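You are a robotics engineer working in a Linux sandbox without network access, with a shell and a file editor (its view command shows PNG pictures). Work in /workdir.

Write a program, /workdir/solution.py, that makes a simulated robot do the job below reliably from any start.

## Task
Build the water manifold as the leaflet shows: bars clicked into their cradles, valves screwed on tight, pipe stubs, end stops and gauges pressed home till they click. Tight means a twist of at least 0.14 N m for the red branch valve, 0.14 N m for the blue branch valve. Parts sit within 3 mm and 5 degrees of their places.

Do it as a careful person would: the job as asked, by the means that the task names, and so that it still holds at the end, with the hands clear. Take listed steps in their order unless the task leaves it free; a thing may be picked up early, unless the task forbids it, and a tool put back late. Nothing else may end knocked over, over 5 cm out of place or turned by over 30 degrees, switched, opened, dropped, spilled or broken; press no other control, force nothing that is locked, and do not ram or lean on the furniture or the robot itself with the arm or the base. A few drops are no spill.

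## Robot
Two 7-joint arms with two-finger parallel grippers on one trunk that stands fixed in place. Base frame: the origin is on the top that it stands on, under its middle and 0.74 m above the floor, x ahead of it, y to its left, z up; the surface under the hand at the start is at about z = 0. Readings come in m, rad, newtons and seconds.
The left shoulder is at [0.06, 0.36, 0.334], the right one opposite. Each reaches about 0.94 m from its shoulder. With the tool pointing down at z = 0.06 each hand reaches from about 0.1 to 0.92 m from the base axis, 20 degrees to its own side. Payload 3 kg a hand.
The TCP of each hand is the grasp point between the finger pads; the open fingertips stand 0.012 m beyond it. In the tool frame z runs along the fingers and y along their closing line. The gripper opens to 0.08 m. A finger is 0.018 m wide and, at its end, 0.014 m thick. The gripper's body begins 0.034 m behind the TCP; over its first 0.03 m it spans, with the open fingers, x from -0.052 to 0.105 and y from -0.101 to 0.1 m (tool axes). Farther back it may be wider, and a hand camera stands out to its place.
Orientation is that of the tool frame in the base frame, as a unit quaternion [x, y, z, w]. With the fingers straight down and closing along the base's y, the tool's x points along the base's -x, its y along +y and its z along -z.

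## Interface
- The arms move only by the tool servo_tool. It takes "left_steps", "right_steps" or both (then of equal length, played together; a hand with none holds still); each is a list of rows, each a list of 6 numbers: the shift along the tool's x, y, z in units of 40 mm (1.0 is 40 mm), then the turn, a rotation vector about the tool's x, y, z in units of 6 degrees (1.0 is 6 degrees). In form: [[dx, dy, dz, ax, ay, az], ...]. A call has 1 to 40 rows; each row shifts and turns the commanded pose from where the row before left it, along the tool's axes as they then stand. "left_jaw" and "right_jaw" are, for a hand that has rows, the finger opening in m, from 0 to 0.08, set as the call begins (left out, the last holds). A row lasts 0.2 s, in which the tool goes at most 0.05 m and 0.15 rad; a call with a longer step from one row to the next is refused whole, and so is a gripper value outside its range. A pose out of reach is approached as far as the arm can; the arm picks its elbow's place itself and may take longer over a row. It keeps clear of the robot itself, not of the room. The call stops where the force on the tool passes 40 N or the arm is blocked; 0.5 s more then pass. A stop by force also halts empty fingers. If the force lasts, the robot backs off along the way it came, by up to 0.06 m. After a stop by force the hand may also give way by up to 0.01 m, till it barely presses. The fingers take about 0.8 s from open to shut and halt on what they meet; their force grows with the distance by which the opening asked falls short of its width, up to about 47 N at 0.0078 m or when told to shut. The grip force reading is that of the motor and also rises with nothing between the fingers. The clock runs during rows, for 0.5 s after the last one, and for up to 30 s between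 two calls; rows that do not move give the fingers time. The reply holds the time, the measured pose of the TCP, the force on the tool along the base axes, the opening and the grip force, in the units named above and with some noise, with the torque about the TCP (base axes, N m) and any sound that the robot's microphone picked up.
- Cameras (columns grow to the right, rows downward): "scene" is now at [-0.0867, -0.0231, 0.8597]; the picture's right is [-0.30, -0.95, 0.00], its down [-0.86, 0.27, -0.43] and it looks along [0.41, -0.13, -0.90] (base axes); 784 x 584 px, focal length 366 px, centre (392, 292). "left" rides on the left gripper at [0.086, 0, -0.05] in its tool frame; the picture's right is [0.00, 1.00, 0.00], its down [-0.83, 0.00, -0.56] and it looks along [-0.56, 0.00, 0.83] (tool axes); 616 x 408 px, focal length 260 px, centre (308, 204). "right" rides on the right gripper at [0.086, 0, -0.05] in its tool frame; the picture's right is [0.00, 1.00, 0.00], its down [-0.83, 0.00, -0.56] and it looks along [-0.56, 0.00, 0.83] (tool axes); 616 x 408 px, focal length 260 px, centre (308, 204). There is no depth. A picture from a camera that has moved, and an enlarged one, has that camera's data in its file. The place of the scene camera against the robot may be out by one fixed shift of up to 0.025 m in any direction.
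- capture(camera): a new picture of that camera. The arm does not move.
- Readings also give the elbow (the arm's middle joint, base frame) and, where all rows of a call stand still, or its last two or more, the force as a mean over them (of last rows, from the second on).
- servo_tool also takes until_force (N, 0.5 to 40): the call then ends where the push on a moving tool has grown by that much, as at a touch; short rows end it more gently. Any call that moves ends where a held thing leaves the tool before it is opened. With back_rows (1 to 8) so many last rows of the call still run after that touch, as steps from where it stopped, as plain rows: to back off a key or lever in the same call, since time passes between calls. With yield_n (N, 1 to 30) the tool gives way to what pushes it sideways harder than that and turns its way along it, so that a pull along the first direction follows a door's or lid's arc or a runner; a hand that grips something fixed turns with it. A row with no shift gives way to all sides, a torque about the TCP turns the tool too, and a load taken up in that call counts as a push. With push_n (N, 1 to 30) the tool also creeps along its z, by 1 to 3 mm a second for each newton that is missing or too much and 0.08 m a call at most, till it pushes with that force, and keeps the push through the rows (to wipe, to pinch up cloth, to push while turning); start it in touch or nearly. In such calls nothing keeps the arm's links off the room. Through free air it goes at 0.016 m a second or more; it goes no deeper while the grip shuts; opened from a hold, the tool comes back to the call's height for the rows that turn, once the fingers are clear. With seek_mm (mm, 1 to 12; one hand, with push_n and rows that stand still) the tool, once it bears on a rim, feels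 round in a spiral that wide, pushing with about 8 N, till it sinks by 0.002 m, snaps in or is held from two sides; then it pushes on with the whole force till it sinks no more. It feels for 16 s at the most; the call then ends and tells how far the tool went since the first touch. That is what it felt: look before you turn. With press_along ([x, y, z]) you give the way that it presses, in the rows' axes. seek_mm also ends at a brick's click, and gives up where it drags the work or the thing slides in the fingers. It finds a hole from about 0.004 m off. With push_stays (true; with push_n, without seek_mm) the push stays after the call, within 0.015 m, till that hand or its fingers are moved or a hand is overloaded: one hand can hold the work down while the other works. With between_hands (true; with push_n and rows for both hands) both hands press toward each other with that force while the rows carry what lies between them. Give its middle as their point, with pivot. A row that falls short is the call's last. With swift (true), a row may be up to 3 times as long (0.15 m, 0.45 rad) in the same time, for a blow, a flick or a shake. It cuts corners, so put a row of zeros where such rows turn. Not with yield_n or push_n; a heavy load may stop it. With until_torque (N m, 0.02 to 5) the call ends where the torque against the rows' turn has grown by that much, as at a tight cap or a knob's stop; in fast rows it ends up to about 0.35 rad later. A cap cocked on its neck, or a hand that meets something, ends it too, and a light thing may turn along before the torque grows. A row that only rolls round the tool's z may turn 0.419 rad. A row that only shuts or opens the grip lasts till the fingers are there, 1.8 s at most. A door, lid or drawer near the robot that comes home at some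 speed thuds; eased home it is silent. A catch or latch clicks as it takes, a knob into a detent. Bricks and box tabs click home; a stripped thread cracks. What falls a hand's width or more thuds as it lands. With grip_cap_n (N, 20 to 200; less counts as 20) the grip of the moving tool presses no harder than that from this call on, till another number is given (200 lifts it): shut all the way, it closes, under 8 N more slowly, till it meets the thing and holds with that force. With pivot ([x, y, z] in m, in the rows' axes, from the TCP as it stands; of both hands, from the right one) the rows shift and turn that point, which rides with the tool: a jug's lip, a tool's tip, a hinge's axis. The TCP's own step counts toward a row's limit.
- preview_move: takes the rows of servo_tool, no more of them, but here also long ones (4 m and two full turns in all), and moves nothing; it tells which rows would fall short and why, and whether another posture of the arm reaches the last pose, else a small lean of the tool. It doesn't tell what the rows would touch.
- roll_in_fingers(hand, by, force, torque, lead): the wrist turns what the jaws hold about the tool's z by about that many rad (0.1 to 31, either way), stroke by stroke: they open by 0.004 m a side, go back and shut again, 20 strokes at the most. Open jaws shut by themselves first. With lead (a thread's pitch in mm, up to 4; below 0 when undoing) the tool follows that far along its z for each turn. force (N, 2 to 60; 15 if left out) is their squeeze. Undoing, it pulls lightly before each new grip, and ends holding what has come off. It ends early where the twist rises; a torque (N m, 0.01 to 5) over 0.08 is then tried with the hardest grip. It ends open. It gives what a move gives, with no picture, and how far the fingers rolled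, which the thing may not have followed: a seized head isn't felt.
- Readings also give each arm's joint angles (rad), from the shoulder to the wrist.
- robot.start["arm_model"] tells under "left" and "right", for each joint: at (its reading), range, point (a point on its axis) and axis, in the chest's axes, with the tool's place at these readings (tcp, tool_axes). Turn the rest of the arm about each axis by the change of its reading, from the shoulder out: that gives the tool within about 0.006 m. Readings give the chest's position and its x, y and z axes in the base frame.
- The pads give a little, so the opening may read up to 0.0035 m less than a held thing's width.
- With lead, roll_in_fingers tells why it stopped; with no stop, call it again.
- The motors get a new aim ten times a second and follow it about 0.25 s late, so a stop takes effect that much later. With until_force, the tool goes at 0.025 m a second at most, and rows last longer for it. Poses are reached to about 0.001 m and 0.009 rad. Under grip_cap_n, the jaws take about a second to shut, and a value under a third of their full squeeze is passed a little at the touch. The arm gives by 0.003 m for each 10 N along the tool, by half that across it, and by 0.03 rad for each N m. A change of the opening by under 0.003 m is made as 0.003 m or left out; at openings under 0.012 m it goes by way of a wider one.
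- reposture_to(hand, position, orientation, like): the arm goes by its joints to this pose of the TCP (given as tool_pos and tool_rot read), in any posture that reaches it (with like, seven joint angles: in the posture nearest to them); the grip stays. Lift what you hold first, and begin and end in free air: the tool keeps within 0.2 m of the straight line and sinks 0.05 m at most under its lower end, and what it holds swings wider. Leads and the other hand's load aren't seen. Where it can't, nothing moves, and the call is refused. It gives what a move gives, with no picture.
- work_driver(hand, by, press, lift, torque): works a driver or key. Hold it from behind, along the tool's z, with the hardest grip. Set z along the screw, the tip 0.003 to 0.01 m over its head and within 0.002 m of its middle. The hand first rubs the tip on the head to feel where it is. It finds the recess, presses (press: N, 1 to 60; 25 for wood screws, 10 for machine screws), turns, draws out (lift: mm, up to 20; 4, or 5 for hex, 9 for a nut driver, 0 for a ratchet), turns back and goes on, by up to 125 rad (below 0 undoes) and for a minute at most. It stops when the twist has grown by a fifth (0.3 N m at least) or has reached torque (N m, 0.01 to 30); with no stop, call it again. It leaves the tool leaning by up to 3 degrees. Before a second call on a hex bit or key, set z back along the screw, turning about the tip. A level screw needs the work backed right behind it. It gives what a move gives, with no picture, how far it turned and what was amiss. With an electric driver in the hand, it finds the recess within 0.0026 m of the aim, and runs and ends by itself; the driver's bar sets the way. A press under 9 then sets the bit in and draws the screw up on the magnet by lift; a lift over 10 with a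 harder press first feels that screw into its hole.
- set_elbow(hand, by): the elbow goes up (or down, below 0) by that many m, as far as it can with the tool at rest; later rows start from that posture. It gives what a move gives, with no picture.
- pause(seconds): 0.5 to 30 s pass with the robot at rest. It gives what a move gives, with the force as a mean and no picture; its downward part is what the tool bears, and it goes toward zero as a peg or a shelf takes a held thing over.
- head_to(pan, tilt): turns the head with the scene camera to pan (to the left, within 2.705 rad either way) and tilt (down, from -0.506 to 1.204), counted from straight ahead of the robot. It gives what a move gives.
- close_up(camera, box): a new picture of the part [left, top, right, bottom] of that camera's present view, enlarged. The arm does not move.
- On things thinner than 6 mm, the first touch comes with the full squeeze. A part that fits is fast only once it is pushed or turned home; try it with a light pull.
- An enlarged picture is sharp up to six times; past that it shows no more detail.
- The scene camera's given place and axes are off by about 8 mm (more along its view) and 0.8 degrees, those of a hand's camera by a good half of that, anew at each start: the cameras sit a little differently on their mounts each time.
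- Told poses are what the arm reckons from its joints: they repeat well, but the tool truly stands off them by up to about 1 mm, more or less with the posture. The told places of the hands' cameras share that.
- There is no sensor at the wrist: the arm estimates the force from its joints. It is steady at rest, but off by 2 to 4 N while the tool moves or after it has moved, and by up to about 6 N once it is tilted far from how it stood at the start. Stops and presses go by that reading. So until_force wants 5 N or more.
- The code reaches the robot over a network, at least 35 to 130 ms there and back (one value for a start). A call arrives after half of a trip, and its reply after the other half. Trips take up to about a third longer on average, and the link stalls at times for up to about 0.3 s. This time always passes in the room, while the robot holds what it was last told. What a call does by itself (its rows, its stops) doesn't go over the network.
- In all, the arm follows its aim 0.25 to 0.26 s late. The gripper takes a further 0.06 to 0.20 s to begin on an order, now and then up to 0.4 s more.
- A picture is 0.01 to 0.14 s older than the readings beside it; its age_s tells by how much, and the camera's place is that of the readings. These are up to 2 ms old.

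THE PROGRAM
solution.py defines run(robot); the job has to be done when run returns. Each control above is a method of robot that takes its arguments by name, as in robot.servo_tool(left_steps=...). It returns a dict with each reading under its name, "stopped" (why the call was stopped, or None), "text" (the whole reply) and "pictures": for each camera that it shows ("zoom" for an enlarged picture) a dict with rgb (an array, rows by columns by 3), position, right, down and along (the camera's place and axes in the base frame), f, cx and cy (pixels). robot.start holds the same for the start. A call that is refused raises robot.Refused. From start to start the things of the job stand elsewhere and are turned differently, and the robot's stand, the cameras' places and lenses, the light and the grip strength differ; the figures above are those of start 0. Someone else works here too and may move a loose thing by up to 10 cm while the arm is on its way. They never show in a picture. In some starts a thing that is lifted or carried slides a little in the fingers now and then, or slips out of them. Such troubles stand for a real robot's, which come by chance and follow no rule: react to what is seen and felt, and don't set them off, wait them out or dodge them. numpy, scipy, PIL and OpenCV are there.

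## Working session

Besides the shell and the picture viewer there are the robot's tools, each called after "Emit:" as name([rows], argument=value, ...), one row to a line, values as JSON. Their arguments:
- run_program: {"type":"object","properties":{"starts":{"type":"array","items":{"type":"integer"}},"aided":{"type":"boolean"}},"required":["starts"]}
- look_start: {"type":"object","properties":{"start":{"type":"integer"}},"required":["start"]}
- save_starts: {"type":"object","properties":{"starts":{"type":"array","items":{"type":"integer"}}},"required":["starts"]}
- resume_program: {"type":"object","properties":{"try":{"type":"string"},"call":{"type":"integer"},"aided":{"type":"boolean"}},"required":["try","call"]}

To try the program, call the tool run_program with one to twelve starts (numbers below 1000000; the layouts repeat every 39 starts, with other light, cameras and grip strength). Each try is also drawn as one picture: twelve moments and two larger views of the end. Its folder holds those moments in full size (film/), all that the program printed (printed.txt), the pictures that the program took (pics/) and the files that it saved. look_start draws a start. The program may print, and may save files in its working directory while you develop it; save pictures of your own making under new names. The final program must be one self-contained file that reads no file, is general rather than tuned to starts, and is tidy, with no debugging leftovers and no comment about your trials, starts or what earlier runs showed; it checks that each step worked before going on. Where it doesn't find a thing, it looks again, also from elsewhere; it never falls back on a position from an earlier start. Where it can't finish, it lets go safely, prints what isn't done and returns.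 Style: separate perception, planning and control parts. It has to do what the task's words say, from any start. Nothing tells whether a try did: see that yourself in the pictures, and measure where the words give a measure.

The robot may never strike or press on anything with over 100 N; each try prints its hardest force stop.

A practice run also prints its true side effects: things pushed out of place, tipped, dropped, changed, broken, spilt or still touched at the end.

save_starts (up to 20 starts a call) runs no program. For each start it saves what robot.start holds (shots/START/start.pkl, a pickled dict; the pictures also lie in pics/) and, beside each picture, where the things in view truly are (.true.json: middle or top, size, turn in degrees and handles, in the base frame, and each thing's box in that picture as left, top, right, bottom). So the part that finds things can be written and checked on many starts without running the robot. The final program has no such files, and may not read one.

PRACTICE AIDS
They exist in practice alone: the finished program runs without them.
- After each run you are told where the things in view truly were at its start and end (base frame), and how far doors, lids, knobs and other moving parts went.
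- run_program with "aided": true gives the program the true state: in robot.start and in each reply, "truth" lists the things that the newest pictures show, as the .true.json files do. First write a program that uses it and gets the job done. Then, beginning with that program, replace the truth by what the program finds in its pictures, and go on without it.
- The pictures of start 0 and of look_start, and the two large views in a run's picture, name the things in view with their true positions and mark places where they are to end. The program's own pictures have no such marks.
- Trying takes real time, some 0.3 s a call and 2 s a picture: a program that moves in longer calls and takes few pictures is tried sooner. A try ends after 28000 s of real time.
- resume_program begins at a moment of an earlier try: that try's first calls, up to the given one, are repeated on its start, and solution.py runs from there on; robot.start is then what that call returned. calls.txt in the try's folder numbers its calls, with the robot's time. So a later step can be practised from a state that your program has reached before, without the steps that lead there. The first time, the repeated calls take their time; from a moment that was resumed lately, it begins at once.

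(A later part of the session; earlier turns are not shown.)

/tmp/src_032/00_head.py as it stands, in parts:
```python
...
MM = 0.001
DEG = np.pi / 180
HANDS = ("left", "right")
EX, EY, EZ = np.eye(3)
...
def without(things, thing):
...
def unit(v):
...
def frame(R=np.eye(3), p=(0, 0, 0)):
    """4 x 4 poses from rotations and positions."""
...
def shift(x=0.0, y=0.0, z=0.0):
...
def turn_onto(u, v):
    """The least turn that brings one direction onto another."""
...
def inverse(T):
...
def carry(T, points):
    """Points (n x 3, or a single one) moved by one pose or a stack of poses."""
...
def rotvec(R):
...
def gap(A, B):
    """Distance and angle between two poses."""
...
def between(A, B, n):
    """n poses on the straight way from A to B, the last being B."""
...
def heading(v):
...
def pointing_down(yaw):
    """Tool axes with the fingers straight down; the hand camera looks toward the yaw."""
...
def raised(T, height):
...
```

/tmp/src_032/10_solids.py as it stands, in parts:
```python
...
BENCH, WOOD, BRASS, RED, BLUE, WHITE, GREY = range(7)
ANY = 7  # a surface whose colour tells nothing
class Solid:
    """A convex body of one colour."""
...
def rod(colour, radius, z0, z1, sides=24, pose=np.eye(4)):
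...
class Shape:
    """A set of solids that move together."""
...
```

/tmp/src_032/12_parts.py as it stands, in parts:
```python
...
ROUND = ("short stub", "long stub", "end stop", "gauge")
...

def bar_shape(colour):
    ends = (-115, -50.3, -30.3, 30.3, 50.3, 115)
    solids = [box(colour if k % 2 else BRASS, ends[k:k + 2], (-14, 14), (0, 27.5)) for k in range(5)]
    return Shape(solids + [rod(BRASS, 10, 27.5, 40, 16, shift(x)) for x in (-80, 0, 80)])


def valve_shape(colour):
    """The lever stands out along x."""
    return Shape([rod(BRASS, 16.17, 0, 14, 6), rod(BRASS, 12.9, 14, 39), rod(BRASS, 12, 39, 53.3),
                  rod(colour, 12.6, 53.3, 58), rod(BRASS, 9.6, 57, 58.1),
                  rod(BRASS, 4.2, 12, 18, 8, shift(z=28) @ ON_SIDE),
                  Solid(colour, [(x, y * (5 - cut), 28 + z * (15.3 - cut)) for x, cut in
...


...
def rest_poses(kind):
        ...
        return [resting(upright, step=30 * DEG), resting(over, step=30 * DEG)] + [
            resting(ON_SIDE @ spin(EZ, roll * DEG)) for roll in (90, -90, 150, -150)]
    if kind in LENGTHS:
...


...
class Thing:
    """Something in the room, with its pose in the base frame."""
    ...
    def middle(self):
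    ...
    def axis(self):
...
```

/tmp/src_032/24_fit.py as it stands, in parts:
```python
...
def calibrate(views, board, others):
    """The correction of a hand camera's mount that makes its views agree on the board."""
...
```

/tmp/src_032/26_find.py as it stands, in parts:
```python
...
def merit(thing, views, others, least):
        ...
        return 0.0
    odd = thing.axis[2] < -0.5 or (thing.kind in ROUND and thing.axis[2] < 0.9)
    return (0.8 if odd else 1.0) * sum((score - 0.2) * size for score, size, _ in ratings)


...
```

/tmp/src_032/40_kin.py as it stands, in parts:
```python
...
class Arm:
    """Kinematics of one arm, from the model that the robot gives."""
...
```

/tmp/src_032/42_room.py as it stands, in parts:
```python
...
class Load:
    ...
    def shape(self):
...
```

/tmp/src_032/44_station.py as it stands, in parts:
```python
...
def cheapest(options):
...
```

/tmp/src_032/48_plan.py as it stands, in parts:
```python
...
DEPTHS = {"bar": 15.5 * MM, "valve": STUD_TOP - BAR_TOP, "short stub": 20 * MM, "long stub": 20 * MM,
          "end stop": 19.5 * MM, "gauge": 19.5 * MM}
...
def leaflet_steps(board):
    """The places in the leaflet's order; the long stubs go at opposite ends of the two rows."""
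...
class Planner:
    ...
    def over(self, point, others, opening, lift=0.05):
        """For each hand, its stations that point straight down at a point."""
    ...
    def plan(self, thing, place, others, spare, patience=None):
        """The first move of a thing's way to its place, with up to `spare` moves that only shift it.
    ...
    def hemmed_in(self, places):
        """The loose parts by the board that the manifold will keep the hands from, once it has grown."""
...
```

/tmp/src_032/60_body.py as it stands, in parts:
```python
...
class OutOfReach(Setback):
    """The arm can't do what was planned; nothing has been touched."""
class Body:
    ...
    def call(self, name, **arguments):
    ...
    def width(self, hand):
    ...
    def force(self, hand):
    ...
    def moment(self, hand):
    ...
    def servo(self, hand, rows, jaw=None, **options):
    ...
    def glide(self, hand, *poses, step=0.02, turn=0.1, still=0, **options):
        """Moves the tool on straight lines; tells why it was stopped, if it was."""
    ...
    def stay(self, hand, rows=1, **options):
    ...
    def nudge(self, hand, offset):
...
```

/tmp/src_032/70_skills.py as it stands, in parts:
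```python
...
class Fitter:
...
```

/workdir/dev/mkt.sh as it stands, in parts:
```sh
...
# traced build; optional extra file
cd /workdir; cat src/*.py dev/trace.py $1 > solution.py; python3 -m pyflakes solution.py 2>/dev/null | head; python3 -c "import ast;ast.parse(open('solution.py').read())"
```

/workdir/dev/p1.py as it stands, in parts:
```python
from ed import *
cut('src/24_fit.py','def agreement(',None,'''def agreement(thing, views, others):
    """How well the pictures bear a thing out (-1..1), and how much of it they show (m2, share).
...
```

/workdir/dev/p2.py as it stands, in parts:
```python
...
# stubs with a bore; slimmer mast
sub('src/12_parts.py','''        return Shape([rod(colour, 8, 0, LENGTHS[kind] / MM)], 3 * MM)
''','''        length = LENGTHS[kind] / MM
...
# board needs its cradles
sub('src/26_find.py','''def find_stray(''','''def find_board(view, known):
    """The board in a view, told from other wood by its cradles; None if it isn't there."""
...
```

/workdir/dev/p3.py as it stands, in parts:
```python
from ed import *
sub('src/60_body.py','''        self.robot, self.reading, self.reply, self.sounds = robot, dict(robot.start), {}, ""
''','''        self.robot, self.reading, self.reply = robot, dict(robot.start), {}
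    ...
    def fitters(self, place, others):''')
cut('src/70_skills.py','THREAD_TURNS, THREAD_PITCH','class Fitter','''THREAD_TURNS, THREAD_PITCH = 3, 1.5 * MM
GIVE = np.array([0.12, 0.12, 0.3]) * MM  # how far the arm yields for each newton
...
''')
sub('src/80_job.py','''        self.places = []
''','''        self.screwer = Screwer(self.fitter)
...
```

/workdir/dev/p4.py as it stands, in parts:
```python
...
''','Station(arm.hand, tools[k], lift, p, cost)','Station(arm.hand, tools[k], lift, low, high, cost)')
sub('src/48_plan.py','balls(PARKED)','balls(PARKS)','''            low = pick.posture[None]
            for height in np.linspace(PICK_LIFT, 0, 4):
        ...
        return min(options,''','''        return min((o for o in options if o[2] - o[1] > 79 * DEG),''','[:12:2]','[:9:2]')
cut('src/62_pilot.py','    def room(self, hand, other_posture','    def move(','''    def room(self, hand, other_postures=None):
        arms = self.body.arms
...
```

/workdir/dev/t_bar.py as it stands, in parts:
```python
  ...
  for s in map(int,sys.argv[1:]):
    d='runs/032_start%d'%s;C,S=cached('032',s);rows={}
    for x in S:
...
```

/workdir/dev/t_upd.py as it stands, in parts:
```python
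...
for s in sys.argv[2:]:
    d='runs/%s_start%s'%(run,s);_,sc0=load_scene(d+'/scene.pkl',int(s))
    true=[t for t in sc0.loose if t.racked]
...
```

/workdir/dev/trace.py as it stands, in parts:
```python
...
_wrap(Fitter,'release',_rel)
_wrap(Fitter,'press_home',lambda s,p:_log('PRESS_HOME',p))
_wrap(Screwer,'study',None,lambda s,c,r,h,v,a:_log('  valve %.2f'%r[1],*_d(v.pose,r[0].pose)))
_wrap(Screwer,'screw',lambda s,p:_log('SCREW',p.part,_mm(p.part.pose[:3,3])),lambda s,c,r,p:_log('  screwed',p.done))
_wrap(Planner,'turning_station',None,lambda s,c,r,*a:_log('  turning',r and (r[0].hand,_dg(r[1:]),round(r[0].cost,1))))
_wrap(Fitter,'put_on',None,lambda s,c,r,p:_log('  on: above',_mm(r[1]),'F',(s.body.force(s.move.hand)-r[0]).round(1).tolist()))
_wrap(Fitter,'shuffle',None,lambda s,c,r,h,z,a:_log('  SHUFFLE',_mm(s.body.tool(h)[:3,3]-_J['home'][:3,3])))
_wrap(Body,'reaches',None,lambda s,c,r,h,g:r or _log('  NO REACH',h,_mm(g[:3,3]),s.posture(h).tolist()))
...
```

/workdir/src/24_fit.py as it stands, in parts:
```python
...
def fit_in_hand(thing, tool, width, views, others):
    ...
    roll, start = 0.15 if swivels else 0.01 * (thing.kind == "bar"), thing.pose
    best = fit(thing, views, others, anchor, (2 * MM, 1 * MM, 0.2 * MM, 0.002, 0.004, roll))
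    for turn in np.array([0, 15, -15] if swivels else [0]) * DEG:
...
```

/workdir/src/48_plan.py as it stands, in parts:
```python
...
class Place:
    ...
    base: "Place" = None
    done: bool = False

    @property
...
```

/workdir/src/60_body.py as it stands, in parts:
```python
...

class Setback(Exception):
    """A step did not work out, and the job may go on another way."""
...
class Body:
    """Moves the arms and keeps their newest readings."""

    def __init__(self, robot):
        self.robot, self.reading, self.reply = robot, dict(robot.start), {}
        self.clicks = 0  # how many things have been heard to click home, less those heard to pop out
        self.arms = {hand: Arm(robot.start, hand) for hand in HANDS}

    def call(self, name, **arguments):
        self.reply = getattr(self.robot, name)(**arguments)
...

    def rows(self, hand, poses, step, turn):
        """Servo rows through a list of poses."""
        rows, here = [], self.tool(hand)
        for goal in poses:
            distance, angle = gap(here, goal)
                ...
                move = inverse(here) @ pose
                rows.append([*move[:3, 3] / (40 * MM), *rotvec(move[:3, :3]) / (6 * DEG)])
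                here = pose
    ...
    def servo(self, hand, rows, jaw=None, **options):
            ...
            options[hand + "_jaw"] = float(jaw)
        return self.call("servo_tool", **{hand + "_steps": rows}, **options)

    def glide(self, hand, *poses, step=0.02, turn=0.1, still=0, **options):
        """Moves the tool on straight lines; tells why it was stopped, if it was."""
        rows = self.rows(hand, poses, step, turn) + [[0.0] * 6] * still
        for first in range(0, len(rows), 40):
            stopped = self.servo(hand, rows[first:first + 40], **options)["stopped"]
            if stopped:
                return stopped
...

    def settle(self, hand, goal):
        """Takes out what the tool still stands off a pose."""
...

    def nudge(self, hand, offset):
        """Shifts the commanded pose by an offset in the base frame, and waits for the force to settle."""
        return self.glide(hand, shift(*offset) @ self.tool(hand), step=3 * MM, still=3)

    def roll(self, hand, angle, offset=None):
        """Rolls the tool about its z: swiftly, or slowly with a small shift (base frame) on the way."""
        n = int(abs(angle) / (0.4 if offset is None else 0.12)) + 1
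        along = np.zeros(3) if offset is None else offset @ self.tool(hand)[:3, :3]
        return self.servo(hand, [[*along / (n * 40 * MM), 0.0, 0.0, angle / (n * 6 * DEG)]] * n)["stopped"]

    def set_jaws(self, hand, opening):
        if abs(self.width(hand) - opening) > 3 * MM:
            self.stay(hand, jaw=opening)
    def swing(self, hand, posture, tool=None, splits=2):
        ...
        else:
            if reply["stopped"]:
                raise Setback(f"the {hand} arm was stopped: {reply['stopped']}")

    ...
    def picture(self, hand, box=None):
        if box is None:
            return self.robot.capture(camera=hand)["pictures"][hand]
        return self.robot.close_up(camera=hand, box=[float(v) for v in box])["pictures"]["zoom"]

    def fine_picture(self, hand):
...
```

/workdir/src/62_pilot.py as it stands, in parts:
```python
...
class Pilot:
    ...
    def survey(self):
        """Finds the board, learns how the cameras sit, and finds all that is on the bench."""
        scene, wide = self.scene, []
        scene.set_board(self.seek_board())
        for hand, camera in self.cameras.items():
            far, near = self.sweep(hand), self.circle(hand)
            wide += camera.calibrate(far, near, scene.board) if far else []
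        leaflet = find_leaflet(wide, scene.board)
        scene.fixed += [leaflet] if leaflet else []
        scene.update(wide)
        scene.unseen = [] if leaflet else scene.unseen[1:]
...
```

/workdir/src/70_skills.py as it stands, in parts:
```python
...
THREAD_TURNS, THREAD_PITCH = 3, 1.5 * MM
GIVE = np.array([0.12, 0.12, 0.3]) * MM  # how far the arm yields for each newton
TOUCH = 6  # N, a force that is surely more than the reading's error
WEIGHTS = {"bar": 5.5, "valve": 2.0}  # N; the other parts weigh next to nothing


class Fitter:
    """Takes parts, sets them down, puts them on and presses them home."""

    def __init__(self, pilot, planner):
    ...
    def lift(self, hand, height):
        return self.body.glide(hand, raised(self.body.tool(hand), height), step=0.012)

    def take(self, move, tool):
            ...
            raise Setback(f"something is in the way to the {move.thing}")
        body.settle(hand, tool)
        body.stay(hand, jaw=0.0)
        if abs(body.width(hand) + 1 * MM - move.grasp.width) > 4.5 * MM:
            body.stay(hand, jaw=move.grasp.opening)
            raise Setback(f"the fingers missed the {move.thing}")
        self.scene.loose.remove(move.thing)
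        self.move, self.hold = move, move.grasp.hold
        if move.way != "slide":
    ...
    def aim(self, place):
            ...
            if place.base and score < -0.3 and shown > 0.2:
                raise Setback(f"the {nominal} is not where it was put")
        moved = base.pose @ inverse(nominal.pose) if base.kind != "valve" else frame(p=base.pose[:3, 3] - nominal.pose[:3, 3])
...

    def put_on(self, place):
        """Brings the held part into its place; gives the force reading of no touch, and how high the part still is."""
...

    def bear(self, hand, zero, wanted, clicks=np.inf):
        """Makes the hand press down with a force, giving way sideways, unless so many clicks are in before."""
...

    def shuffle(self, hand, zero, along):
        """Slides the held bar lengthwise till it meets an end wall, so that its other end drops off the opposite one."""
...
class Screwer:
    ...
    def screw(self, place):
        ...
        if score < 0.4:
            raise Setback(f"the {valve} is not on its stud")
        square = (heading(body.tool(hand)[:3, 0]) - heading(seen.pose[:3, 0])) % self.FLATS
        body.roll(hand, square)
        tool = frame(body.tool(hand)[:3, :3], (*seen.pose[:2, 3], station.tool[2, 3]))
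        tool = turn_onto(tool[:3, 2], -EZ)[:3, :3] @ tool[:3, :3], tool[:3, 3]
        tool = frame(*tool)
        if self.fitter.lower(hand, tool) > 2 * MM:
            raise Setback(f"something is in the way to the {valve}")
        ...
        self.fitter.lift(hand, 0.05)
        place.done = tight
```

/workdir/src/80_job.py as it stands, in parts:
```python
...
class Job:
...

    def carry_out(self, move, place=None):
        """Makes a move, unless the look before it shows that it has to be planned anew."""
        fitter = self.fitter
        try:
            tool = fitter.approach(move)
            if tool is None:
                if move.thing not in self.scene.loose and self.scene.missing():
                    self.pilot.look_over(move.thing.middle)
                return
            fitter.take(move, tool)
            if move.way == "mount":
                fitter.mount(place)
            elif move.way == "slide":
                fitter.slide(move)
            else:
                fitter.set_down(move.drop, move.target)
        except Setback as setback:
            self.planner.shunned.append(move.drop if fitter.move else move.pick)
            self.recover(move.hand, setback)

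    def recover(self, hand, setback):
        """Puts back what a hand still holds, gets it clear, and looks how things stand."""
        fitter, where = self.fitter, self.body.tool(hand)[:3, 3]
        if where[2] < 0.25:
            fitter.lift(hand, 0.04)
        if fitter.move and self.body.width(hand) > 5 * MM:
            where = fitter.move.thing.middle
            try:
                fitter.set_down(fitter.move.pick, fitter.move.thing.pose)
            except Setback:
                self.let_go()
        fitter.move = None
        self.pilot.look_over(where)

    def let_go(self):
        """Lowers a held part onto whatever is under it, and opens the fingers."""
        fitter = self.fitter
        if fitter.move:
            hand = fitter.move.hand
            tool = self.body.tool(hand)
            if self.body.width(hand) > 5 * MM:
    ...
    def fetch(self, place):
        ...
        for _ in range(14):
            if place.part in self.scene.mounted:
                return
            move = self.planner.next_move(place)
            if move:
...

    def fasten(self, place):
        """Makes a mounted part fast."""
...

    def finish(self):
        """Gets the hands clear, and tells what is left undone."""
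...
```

View /workdir/runs/032_start21/o0548_upd.jpg

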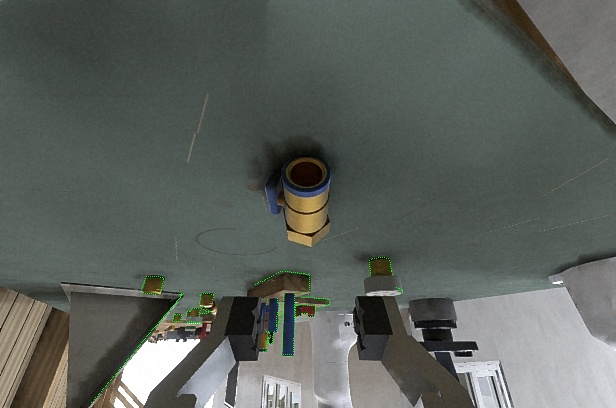

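```bash
cd /workdir && cat > /tmp/undo.py <<'E'
import re,ast,numpy as np
for s in (0,3,4,5,7,16,31):
    for l in open(f'/workdir/runs/032_start{s}/log.txt'):
        if 'UNDO' in l:
            a=np.array(ast.literal_eval(l.split('UNDO')[1].strip()))
            on=a[8:12];off=a[12:]
            print(s,'on max',on[:,1].max(),'| off:',' '.join('%.0f:%.2f'%(x[0],x[1]) for x in off[3::3]),'| w',off[::6,2])
E
python3 /tmp/undo.py; sed -n 70,200p dev/common.py
```

```text
0 on max 0.37 | off: 6:-0.13 4:-0.18 2:-0.16 -0:-0.02 -3:-0.16 -5:-0.11 -7:-0.04 -9:-0.12 -11:0.02 | w [22.7 22.7 22.7 22.7 22.7]
0 on max 0.2 | off: 6:-0.24 4:-0.29 2:-0.13 -0:-0.17 -2:-0.14 -5:-0.16 -7:-0.12 -9:0.02 -11:-0.07 | w [22.7 22.7 22.7 22.7 22.7]
0 on max 0.2 | off: 6:-0.19 4:-0.16 2:-0.11 -0:-0.07 -2:-0.17 -5:0.07 -7:-0.12 -9:0.02 -11:-0.02 | w [22.7 22.7 22.7 22.7 22.7]
3 on max 0.19 | off: 6:-0.27 4:-0.25 2:-0.23 -0:-0.26 -2:-0.27 -5:-0.23 -7:-0.19 -9:-0.19 -11:-0.08 | w [22.7 22.7 22.7 22.7 22.7]
3 on max 0.11 | off: 6:-0.31 4:-0.38 2:-0.34 -0:-0.20 -2:-0.30 -5:-0.28 -7:-0.25 -9:-0.28 -11:-0.14 | w [22.7 22.7 22.7 22.7 22.7]
3 on max 0.14 | off: 6:-0.28 4:-0.16 2:-0.06 -0:-0.14 -3:-0.12 -5:-0.21 -7:-0.03 -9:-0.24 -11:-0.14 | w [22.7 22.7 22.7 22.7 22.7]
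4 on max 0.15 | off: 6:-0.44 4:-0.39 2:-0.24 -0:-0.23 -2:-0.21 -5:-0.16 -7:-0.30 -9:-0.19 -11:0.02 | w [24.2 24.2 24.2 24.2 24.2]
4 on max 0.25 | off: 6:-0.27 4:-0.19 2:-0.24 -0:-0.29 -2:-0.21 -5:-0.29 -7:-0.39 -9:-0.38 -11:-0.32 | w [24.2 24.2 24.2 24.2 24.2]
4 on max 0.05 | off: 6:-0.46 4:-0.37 2:-0.38 -0:-0.31 -2:-0.28 -4:0.02 -6:-0.11 -9:-0.16 -11:-0.16 | w [24.2 24.2 24.2 24.2 24.2]
5 on max 0.18 | off: 6:-0.26 4:-0.22 2:-0.25 -0:-0.24 -3:-0.26 -5:-0.25 -7:-0.23 -9:-0.25 -11:-0.20 | w [22.7 22.7 22.7 22.7 22.7]
5 on max 0.57 | off: 6:-0.23 4:-0.27 2:-0.30 0:-0.32 -2:-0.32 -4:-0.25 -6:-0.22 -9:-0.11 -11:-0.09 | w [22.7 22.7 22.7 22.7 22.7]
5 on max 0.17 | off: 6:-0.20 4:-0.21 1:-0.15 -1:-0.15 -3:-0.16 -5:-0.07 -7:-0.10 -9:-0.08 -11:-0.06 | w [22.7 22.7 22.7 22.7 22.7]
7 on max 0.17 | off: 6:-0.30 4:-0.32 1:-0.15 -0:-0.07 -3:-0.11 -5:0.03 -7:0.11 -9:0.12 -11:0.09 | w [22.6 22.6 22.6 22.6 22.6]
7 on max 0.23 | off: 6:-0.20 4:-0.36 2:-0.43 -0:-0.31 -3:-0.17 -5:-0.21 -7:-0.18 -9:-0.21 -11:-0.10 | w [22.6 22.6 22.6 22.6 22.6]
7 on max 0.01 | off: 6:-0.30 4:-0.32 2:-0.25 -0:-0.19 -2:-0.01 -5:-0.02 -7:0.07 -9:0.22 -11:0.06 | w [22.6 22.6 22.6 22.6 22.6]
16 on max 0.26 | off: 6:-0.25 4:-0.19 2:-0.16 -0:-0.13 -2:-0.10 -4:-0.10 -6:-0.05 -9:-0.10 -11:-0.13 | w [22.9 22.9 22.9 22.9 22.9]
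16 on max 0.26 | off: 6:-0.11 4:-0.05 2:-0.07 -0:0.00 -2:-0.07 -4:-0.03 -7:0.00 -9:0.01 -11:0.01 | w [22.9 22.9 22.9 22.9 22.9]
16 on max 0.17 | off: 6:-0.22 4:-0.20 2:-0.21 -0:-0.19 -2:-0.09 -5:-0.12 -7:-0.10 -9:-0.09 -11:-0.04 | w [22.9 22.9 22.9 22.9 22.9]
31 on max 0.46 | off: 6:-0.22 4:-0.19 2:-0.21 -0:-0.23 -3:-0.21 -5:-0.15 -7:-0.18 -9:-0.15 -11:-0.16 | w [22.7 22.7 22.7 22.7 22.7]
31 on max 0.36 | off: 6:-0.25 4:-0.31 2:-0.37 -0:-0.23 -2:-0.21 -4:-0.27 -7:-0.20 -9:-0.19 -11:-0.23 | w [22.7 22.7 22.8 22.8 22.8]
31 on max 0.25 | off: 6:-0.25 4:-0.34 2:-0.38 -1:-0.35 -3:-0.31 -5:-0.25 -7:-0.30 -9:-0.32 -11:-0.32 | w [22.7 22.8 22.8 22.7 22.8]
    nums,mount,cast,fingers,balls=spec;p=picture_of(d,nums);v=View(p,told(p)@mount if mount[2,2]>.9 else mount,cast);v.mask_robot(fingers,balls);return v
def crop(v,im,p,r=.06,n=300):
    u=v.project(p);h=max(int(r*v.f/v.local(p)[2]),10)
    M=np.array([[n/2/h,0,n/2-u[0]*n/2/h],[0,n/2/h,n/2-u[1]*n/2/h]]);return cv2.warpAffine(im,M,(n,n),flags=cv2.INTER_CUBIC)
def dumps(d):
    out=[];f=open(d+'/dump.pkl','rb')
    while 1:
        try: out.append(pickle.load(f))
        except Exception: return out
PARKED=PARKS[0]
```

```bash
cd /workdir && cat > /tmp/a.py <<'E'
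import sys;sys.path.insert(0,'/workdir/dev')
from common import *
d='runs/032_start21'
D=[x for x in dumps(d) if x[0]=='update' and x[1] in(536,548)]
for tag,n,specs,things,extra in D:
    views=[view_of(d,s) for s in specs];T=[Thing(*t) for t in things]
    v=min((t for t in T if t.kind=='valve'),key=lambda t:np.linalg.norm(t.middle-(.525,-.318,.014)))
    print(n,v.middle,v.pose[2,:3],agreement(v,views,T));print(fit_on_bench(v,views,T),agreement(v,views,T))
    V=views[0];mont_=np.hstack([crop(V,overlay(V,[v]),v.middle,.04,400),crop(V,showclass(V),v.middle,.04,400)]);cv2.imwrite('v/a.png',mont_)
E
python3 /tmp/a.py; grep -n -A9 "heard pop" runs/032_start7/log.txt | cut -c1-330 | head -24
```

```text
536 [ 0.526 -0.317  0.014] [-0.  1.  0.] (np.float64(0.051866337467553134), np.float64(0.0018569999436813516), np.float64(1.0))
0.44933920704845814 (np.float64(0.06999755785630196), np.float64(0.0018419857374055897), np.float64(1.0))
548 [ 0.525 -0.318  0.014] [-0.  1.  0.] (np.float64(0.07796633961595184), np.float64(0.0018376277943479291), np.float64(1.0))
0.44933920704845814 (np.float64(0.06427878994828753), np.float64(0.0018423687277502963), np.float64(1.0))
106:1195.9 #884     servo None heard pop pos [361.0, -247.1, 112.3] F [1.5, -7.0, -0.4] w 0.0236
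107-1202.2 #887 POP along True [(0.0, -0.4), (0.1, 2.9), (0.1, 5.5), (0.1, 5.5), (0.1, 8.1), (0.1, 8.1), (0.2, 13.1), (0.2, 13.1), (0.2, 13.1), (0.3, 15.7), (2.0, 8.7)] after return -1 after release -1
108-1202.2 #887 PRESS_HOME blue valve
109-1235.5 #911   press False F [-1.0, 2.0, 35.0] zero [-0.0, -1.0, 1.0]
110-1235.5 #912     servo e tool passed its limit at 40 N (the readings are from after the stop) heard None pos [362.5, -247.8, 118.5] F [0.4, 0.6, 4.6] w 0.0101
111-1238.5 #913   re-press False
112-1238.5 #913   turning ('left', [-45.0, 260.0], np.float64(2.0))
113-1248.9 #924   valve 0.65 [-1.9, 1.5, 0.3] [-0.0, 0.0, -1.4]
114-1286.4 #951 POP across False [(0.0, 1.2), (0.0, 1.2), (0.5, 2.2), (0.5, 2.4), (0.5, 2.4), (0.5, 2.3), (0.8, 3.4), (0.9, 3.4), (1.3, 4.1), (1.3, 3.8), (1.5, 5.6), (1.5, 5.6), (1.6, 5.6), (1.6, 5.6), (1.6, 6.0)] after return 0 after release 0
115-1286.4 #951   turning ('left', [-45.0, 260.0], np.float64(2.0))
```

View /workdir/v/a.png

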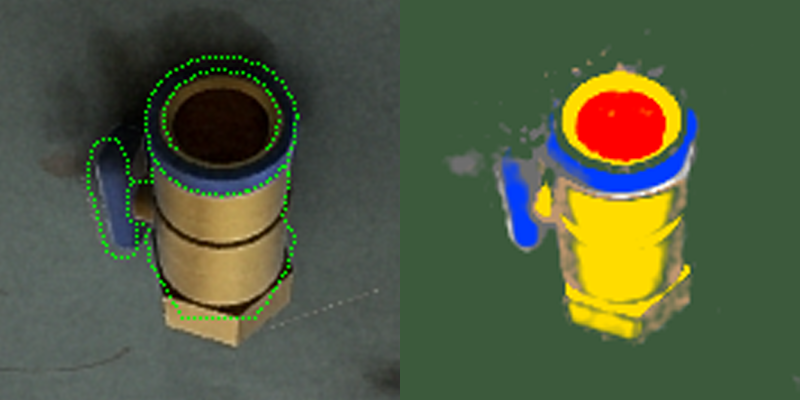

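```bash
cd /workdir && cat > /tmp/a.py <<'E'
import sys;sys.path.insert(0,'/workdir/dev')
from common import *
print([t for t in truth_of(21) if 'valve' in t['name'] and abs(t['centre'][0]-.525)<.03])
from collections import Counter
c=Counter()
for s in range(39):
    for t in truth_of(s):
        if 'valve' in t['name']: c[(round(t['centre'][2]*1000),round(t['size'][2]*1000) if 'size' in t else 0)]+=1
print(sorted(c.items()))
d='runs/032_start21'
D=[x for x in dumps(d) if x[0]=='update' and x[1] in(543,)]
ims=[]
for tag,n,specs,things,extra in D:
    for V in [view_of(d,s) for s in specs]:
        ims.append(crop(V,V.rgb[...,::-1].copy(),np.array((.525,-.318,.014)),.045,400))
cv2.imwrite('v/a.png',np.hstack(ims))
E
python3 /tmp/a.py
```

```text
[{'name': 'blue branch valve', 'centre': [0.526, -0.189, 0.014], 'size': [0.028, 0.04, 0.058], 'yaw': -161.0, 'tilt': 91, 'foot_top_z': [-0.001, 0.028], 'box': [566, 282, 583, 306]}]
[((14, 58), 164), ((29, 58), 29)]
```

View /workdir/v/a.png

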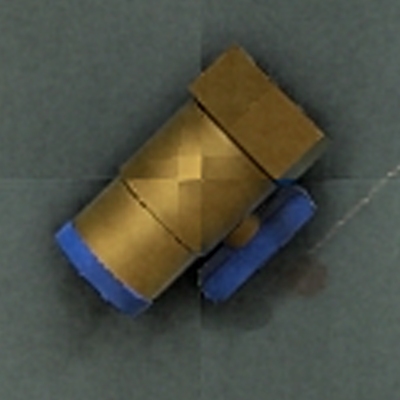

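```bash
cd /workdir && cat > /tmp/a.py <<'E'
import sys;sys.path.insert(0,'/workdir/dev')
from common import *
ims=[]
for s in (21,0,3):
    d='runs/032_start%d'%s
    tag,n,specs,things,extra=dumps(d)[0];views=[view_of(d,sp) for sp in specs]
    for t in [Thing(*t) for t in pickle.load(open(d+'/scene.pkl','rb')) if t[0]=='valve']:
        if abs(t.axis[2])>.5: continue
        V=max((v for v in views if v.shows(t.middle,30)),key=lambda v:unit(v.eye-t.middle)[2],default=None)
        if V is None: continue
        im=crop(V,V.rgb[...,::-1].copy(),t.middle,.04,200);cv2.putText(im,'%d %d %d r%.1f'%(s,*(t.middle[:2]*1000),t.pose[2,0]),(2,12),0,.45,(255,255,255));ims.append(im)
ims=ims[:15];ims+=[ims[0]*0]*(15-len(ims))
cv2.imwrite('v/a.png',np.vstack([np.hstack(ims[i:i+5]) for i in (0,5,10)]))
E
timeout 300 python3 /tmp/a.py
```

```text
(no output)
```

View /workdir/v/a.png

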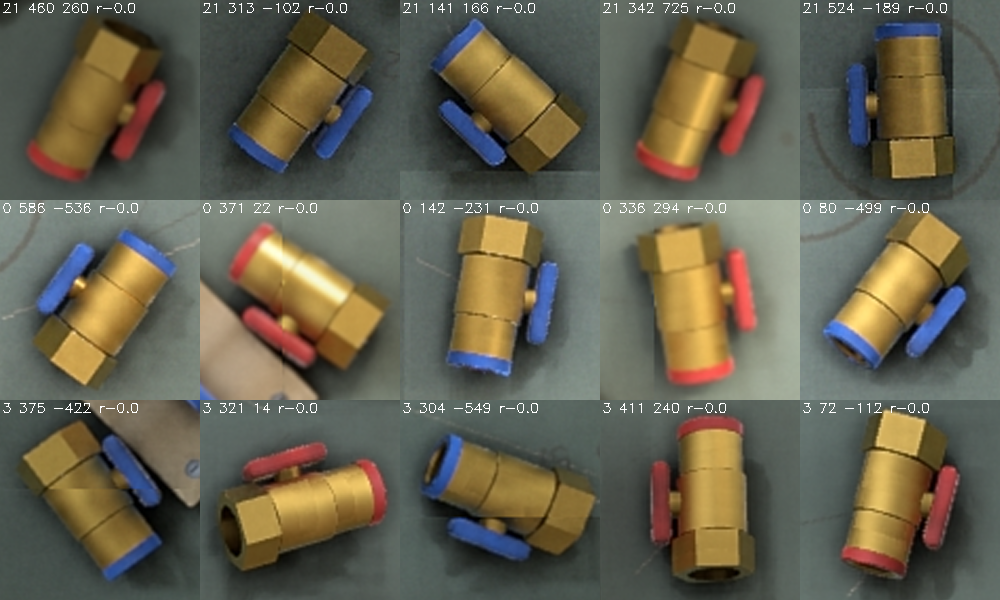

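```bash
cd /workdir && grep -h "captu\|close" runs/03[02]_start*/log.txt | head -3; grep -n "PARKS" -A4 src/40_kin.py | head -20
cat > /tmp/e.py <<'E'
import sys;sys.path.insert(0,'/workdir/dev')
from ed import *
# ---- parts
cut('src/12_parts.py','def bar_shape','def valve_shape','''def bar_shape(colour):
    ends = (-114, -50, -30, 30, 50, 114)
    section = [(side * y, 14 + up * z) for y, z in ((14, 11.5), (13.3, 13.3), (11.5, 14)) for side in (1, -1) for up in (1, -1)]
    solids = [Solid(colour if k % 2 else BRASS, [(x, y, z) for x in ends[k:k + 2] for y, z in section]) for k in range(5)]
    return Shape(solids + [rod(BRASS, 10.25, 28, 40, 16, shift(x)) for x in (-80, 0, 80)])


''')
sub('src/12_parts.py',"rod(colour, 12.6, 53.3, 58), rod(BRASS, 9.6, 57, 58.1),",
"rod(colour, 12.6, 53.3, 58), rod(BRASS, 9.6, 57, 58.1),\n                  rod(ANY, 8, 57.5, 58.2, 12), rod(ANY, 10.5, -0.05, 1, 12),",
"for roll in (90, -90, 150, -150)]","for roll in (90, -90, 150, -150, 60, -60)]")
sub('src/26_find.py',"""    odd = thing.axis[2] < -0.5 or (thing.kind in ROUND and thing.axis[2] < 0.9)
    return (0.8 if odd else 1.0) * sum(""","""    odd = thing.axis[2] < -0.5 or (thing.kind in ROUND and thing.axis[2] < 0.9)
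    rolled = thing.kind == "valve" and abs(thing.pose[2, 0]) > 0.3
    return (0.8 if odd else 0.9 if rolled else 1.0) * sum(""")
sub('src/24_fit.py',"(2 * MM, 1 * MM, 0.2 * MM, 0.002, 0.004, roll)","(1 * MM, 0.5 * MM, 0.7 * MM, 0.002, 0.004, roll)")
# ---- body
sub('src/60_body.py',
'''    """Moves the arms and keeps their newest readings."""
''','''    """Moves the arms and keeps their newest readings."""
    ROW_UNITS = np.repeat([40 * MM, 6 * DEG], 3)
''',
'''        self.arms = {hand: Arm(robot.start, hand) for hand in HANDS}
''','''        self.arms = {hand: Arm(robot.start, hand) for hand in HANDS}
        self.aims = {hand: self.tool(hand) for hand in HANDS}  # the commanded poses, from which servo rows count
''',
'''    def rows(self, hand, poses, step, turn):
        """Servo rows through a list of poses."""
        rows, here = [], self.tool(hand)
''','''    def note_aim(self, hand, aim):
        """Notes the commanded pose; an arm that was stopped or fell short aims where it is."""
        distance, angle = gap(aim, self.tool(hand))
        self.aims[hand] = self.tool(hand) if self.reply["stopped"] or distance > 20 * MM or angle > 0.1 else aim

    def rows(self, hand, poses, step, turn):
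        """Servo rows through a list of poses."""
        rows, here = [], self.aims[hand]
''',
"rows.append([*move[:3, 3] / (40 * MM), *rotvec(move[:3, :3]) / (6 * DEG)])","rows.append(np.r_[move[:3, 3], rotvec(move[:3, :3])] / self.ROW_UNITS)",
'''        return self.call("servo_tool", **{hand + "_steps": rows}, **options)
''','''        self.call("servo_tool", **{hand + "_steps": rows}, **options)
        if "push_n" in options:
            self.note_aim(hand, raised(self.tool(hand), -GIVE[2] * options["push_n"]))
        else:
            self.note_aim(hand, functools.reduce(np.matmul, map(twist, rows * self.ROW_UNITS), self.aims[hand]))
        return self.reply["stopped"]
''',
'''            stopped = self.servo(hand, rows[first:first + 40], **options)["stopped"]
''','''            stopped = self.servo(hand, rows[first:first + 40], **options)
''',
'''angle / (n * 6 * DEG)]] * n)["stopped"]''','''angle / (n * 6 * DEG)]] * n)''',
'''            if reply["stopped"]:
''','''            self.note_aim(hand, goal)
            if reply["stopped"]:
''',
'''        if box is None:
            return self.robot.capture(camera=hand)["pictures"][hand]
        return self.robot.close_up(camera=hand, box=[float(v) for v in box])["pictures"]["zoom"]
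''','''        if box is None:
            return self.robot.capture(camera=hand)["pictures"][hand]
        return self.robot.close_up(camera=hand, box=[float(v) for v in box])["pictures"]["zoom"]
''',
'''class Setback(Exception):''','''GIVE = np.array([0.12, 0.12, 0.3]) * MM  # how far the arm yields for each newton
PLAY = 0.9 * MM  # the arm follows its aim no closer than this


class Setback(Exception):''')
cut('src/60_body.py','    def settle(','    def roll(','''    def nudge(self, hand, offset):
        """Shifts the commanded pose by an offset in the base frame, and waits for the force to settle."""
        return self.glide(hand, shift(*offset) @ self.aims[hand], step=3 * MM, still=3)

    def settle(self, hand, goal):
        """Brings the free tool to a pose, and takes out what it stands off by more than the arm's play."""
        self.glide(hand, goal, step=5 * MM, still=2)
        off = self.tool(hand)[:3, 3] - goal[:3, 3]
        if np.abs(off).max() > PLAY:
            self.nudge(hand, -off * (np.abs(off) > PLAY))

''')
# ---- survey
sub('src/62_pilot.py','''        scene, wide = self.scene, []
''','''        scene, wide, board_poses = self.scene, [], []
''','''            wide += camera.calibrate(far, near, scene.board) if far else []
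''','''            wide += camera.calibrate(far, near, scene.board) if far else []
            board_poses.append(scene.board.pose)
        scene.board.pose = between(*board_poses, 2)[0]
''')
# ---- skills
sub('src/70_skills.py','''GIVE = np.array([0.12, 0.12, 0.3]) * MM  # how far the arm yields for each newton
''','',
"return self.body.glide(hand, raised(self.body.tool(hand), height), step=0.012)","return self.body.glide(hand, raised(self.body.aims[hand], height), step=0.012)",
'''        body.settle(hand, tool)
        body.stay(hand, jaw=0.0)
''','''        body.settle(hand, tool)
        off = (inverse(body.tool(hand)) @ tool)[:3, 3] * (1 - EY)
        body.stay(hand, jaw=0.0)
''',
"self.move, self.hold = move, move.grasp.hold","self.move, self.hold = move, shift(*off) @ move.grasp.hold")
cut('src/70_skills.py','    def put_on(','    def bear(','''    def put_on(self, place, aside):
        """Lowers the held part into its place, shifted along its x.

        Gives the force reading of no touch, the tool's height when the part is home, and toward which
        side along its x the part first bore on something.
        """
        body, hand, depth = self.body, self.move.hand, DEPTHS[place.part.kind]
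        along = place.part.pose[:3, 0]
        for height in (18 * MM, 5 * MM):
            home = shift(*aside * along) @ self.aim(place)
            if gap(home, self.move.drop.tool)[1] > 20 * DEG:
                raise Setback(f"the {place.part} has turned in the fingers")
            body.glide(hand, raised(home, depth + height), step=0.008, still=2, until_force=12)
        body.settle(hand, raised(home, depth + 5 * MM))
        body.nudge(hand, -2 * MM * EZ)
        zero, level = body.force(hand), body.moment(hand)
        self.feel_down(hand, zero, home[2, 3] + 8 * MM)
        side = np.sign(np.cross(EZ, body.moment(hand) - level) @ along)
        if self.feel_down(hand, zero, home[2, 3] - 3 * MM) > home[2, 3] + depth - 3.5 * MM:
            self.seek(hand, home)
        self.check_grip()
        return zero, home[2, 3], side

''')
cut('src/70_skills.py','    def shuffle(','    def go(','''    def seat(self, place, zero, floor):
        """Presses the held part on if it has gone in far enough, and tells whether it is in its place."""
        body, hand, kind = self.body, self.move.hand, place.part.kind
        if kind == "bar":
            self.bear(hand, zero, 10, place.clicks)
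        if body.clicks < place.clicks or kind == "valve":
            if body.tool(hand)[2, 3] > floor + SUNK.get(kind, 10 * MM):
                return False
            self.press(hand, zero, place.clicks)
        return kind != "bar" or body.clicks >= place.clicks or body.tool(hand)[2, 3] < floor + 2 * MM

    def mount(self, place):
        """Puts the held part on and lets go. A bar that lands on a cradle's end is tried again farther along."""
        body, hand, kind, lift = self.body, self.move.hand, place.part.kind, self.move.drop.lift
        place.clicks, away = body.clicks + (kind != "valve"), 0.0
        self.bring(self.move.drop)
        for aside in np.array([0, 2.5, -2.5, 5, -5] if kind == "bar" else [0, 0, 0]) * MM:
            zero, floor, side = self.put_on(place, away * aside)
            if self.seat(place, zero, floor):
                self.bear(hand, zero, WEIGHTS.get(kind, 0) + 4)
                self.scene.mounted.append(place.part)
                self.release(lift)
                return
            away = away or -side
            self.lift(hand, floor + DEPTHS[kind] + 15 * MM - body.aims[hand][2, 3])
        raise Setback(f"the {place.part} does not go in")

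    def press_home(self, part, clicks):
        """Presses on a mounted part with the shut fingers till so many clicks are in."""
        body, top = self.body, carry(part.pose, part.shape.corners[:, 2].max() * EZ) + 12 * MM * EZ
        station = cheapest(itertools.chain(*self.planner.over(top + 8 * MM * EZ, self.scene.things, 0.0).values()))
        if station is None:
            raise OutOfReach(f"no hand gets over the {part}")
        hand = station.hand
        self.go(station, 0.0)
        self.lower(hand, raised(station.tool, 4 * MM))
        body.nudge(hand, -2 * MM * EZ)
        zero = body.force(hand)
        there = self.feel_down(hand, zero, top[2] - 6 * MM) > top[2] - 5 * MM
        if there and not self.press(hand, zero, clicks, 37):
            body.nudge(hand, -3 * MM * EZ)
        self.lift(hand, 0.06)
        if not there:
            raise Astray(part)

''')
sub('src/70_skills.py','''

class Fitter:''','''SUNK = {"bar": 4 * MM, "valve": 8.3 * MM}  # a part that has gone in stands less than this above its place


class Astray(Setback):
    """A part is not where it was put."""

    def __init__(self, part):
        super().__init__(f"the {part} is not where it was put")
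        self.part = part


class Fitter:''',
'''raise Setback(f"the {nominal} is not where it was put")''','raise Astray(nominal)',
'''raise Setback(f"the {valve} is not on its stud")''','raise Astray(valve)',
'''        tool = frame(body.tool(hand)[:3, :3], (*seen.pose[:2, 3], station.tool[2, 3]))
        tool = turn_onto(tool[:3, 2], -EZ)[:3, :3] @ tool[:3, :3], tool[:3, 3]
        tool = frame(*tool)
''','''        tool = frame(pointing_down(heading(-body.aims[hand][:3, 0])), (*seen.pose[:2, 3], station.tool[2, 3]))
''',
"square = (heading(body.tool(hand)[:3, 0])","square = (heading(body.aims[hand][:3, 0])",
'''        place.done = tight
''','''        place.turns += turned / (2 * np.pi)
        place.tight = tight and place.turns > THREAD_TURNS - 0.5
''')
sub('src/48_plan.py','''    done: bool = False
''','''    clicks: int = 0  # the count of clicks at which the part is home
    turns: float = 0.0  # how far it has been screwed
    tight: bool = False
    done: bool = False
''')
# ---- job
cut('src/80_job.py','    def carry_out(','    def let_go(','''    def carry_out(self, move, place=None):
        """Makes a move, unless the look before it shows that it has to be planned anew."""
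        fitter = self.fitter
        try:
            tool = fitter.approach(move)
            if tool is None:
                if move.thing not in self.scene.loose and self.scene.missing():
                    self.planner.shunned.append(move.pick)
                    self.pilot.look_over(move.thing.middle)
                return
            fitter.take(move, tool)
            if move.way == "mount":
                fitter.mount(place)
            elif move.way == "slide":
                fitter.slide(move)
            else:
                fitter.set_down(move.drop, move.target)
        except Setback as setback:
            self.planner.shunned += [move.drop if fitter.move else move.pick] * (1 + isinstance(setback, OutOfReach))
            self.recover(move.hand, setback)

    def recover(self, hand, setback):
        """Puts back what a hand still holds, gets it clear, and looks how things stand."""
        fitter, where = self.fitter, self.body.tool(hand)[:3, 3]
        if where[2] < 0.25:
            fitter.lift(hand, 0.04)
        if fitter.move and self.body.width(hand) > 5 * MM:
            where = fitter.move.thing.middle
            try:
                fitter.set_down(fitter.move.pick, fitter.move.thing.pose)
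            except Setback as new_setback:
                setback = new_setback
                self.let_go()
        fitter.move = None
        if isinstance(setback, Astray):
            where = setback.part.middle
            self.undo(next(place for place in self.places if place.part is setback.part))
        if self.scene.missing() or not isinstance(setback, OutOfReach):
            self.pilot.look_over(where)

    def undo(self, place):
        """Counts a mounted part among the loose ones again."""
        self.scene.mounted.remove(place.part)
        self.scene.loose.append(Thing(place.part.kind, place.part.colour, place.part.pose))
        place.turns, place.tight, place.done = 0.0, False, False

''')
cut('src/80_job.py','    def fasten(','    def finish(','''    def attempt(self, skill, *arguments):
        try:
            skill(*arguments)
        except Setback as setback:
            self.recover(min(HANDS, key=lambda h: self.body.tool(h)[2, 3]), setback)

    def fasten(self, place):
        """Presses a mounted part till it clicks, or screws it tight; one that stays loose is to be put on anew."""
        is_valve = place.part.kind == "valve"
        for _ in range(3):
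            if place.part in self.scene.mounted and self.body.clicks < place.clicks:
                self.attempt(self.fitter.press_home, place.part, place.clicks)
            if place.part in self.scene.mounted and is_valve and not place.tight:
                self.attempt(self.screwer.screw, place)
        if place.part in self.scene.mounted:
            place.done = place.tight if is_valve else self.body.clicks >= place.clicks
            if not place.done:
                self.undo(place)

    def clicks_due(self):
        return sum(place.done and place.part.kind != "valve" for place in self.places)

    def work(self):
        self.pilot.survey()
        self.places = leaflet_steps(self.scene.board)
        for thing in list(self.planner.hemmed_in(self.places)):
            move = thing in self.scene.loose and self.planner.plan(thing, None, without(self.scene.things, thing), 1)
            if move:
                self.carry_out(move)
        for place in self.places * 2:
            for _ in range(2):
                if not place.done and (place.base is None or place.base.done):
                    self.fetch(place)
                    self.fasten(place)
        for place in self.places[::-1]:
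            if self.body.clicks < self.clicks_due() and place.done and not any(p.base is place and p.done for p in self.places):
                self.attempt(self.fitter.press_home, place.part, self.clicks_due())

''')
sub('src/80_job.py','''            if place.part in self.scene.mounted:
                return
            move''','''            if place.part in self.scene.mounted or (place.base and not place.base.done):
                return
            move''')
# ---- trace
sub('dev/trace.py',"_wrap(Fitter,'press_home',lambda s,p:_log('PRESS_HOME',p))","_wrap(Fitter,'press_home',lambda s,p,c:_log('PRESS_HOME',p,s.body.clicks,c))\n_wrap(Job,'undo',lambda s,p:_log('UNDO',p.part,_mm(p.part.middle)))",
"_log('  screwed',p.done)","_log('  screwed',p.tight,round(p.turns,2))",
"lambda s,c,r,p:_log('  on: above',_mm(r[1]),","lambda s,c,r,p,a:_log('  on: aside',_mm(a),'side',r[2],'above',_mm(s.body.tool(s.move.hand)[2,3]-r[1]),",
"_wrap(Fitter,'shuffle',None,lambda s,c,r,h,z,a:_log('  SHUFFLE',_mm(s.body.tool(h)[:3,3]-_J['home'][:3,3])))","_wrap(Fitter,'seat',None,lambda s,c,r,p,z,f:r or _log('  NOT SEATED',_mm(s.body.tool(s.move.hand)[2,3]-f)))")
E
python3 /tmp/e.py && bash dev/mkt.sh
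```

```text
39:PARKS = np.array([(-0.9, -0.9, 0.0, 2.5, 0.0, 1.5, 0.0), (-2.55, -0.05, 0.0, 2.1, 0.0, 1.1, 0.0)])
40-
41-
42-class Arm:
43-    """Kinematics of one arm, from the model that the robot gives."""
```

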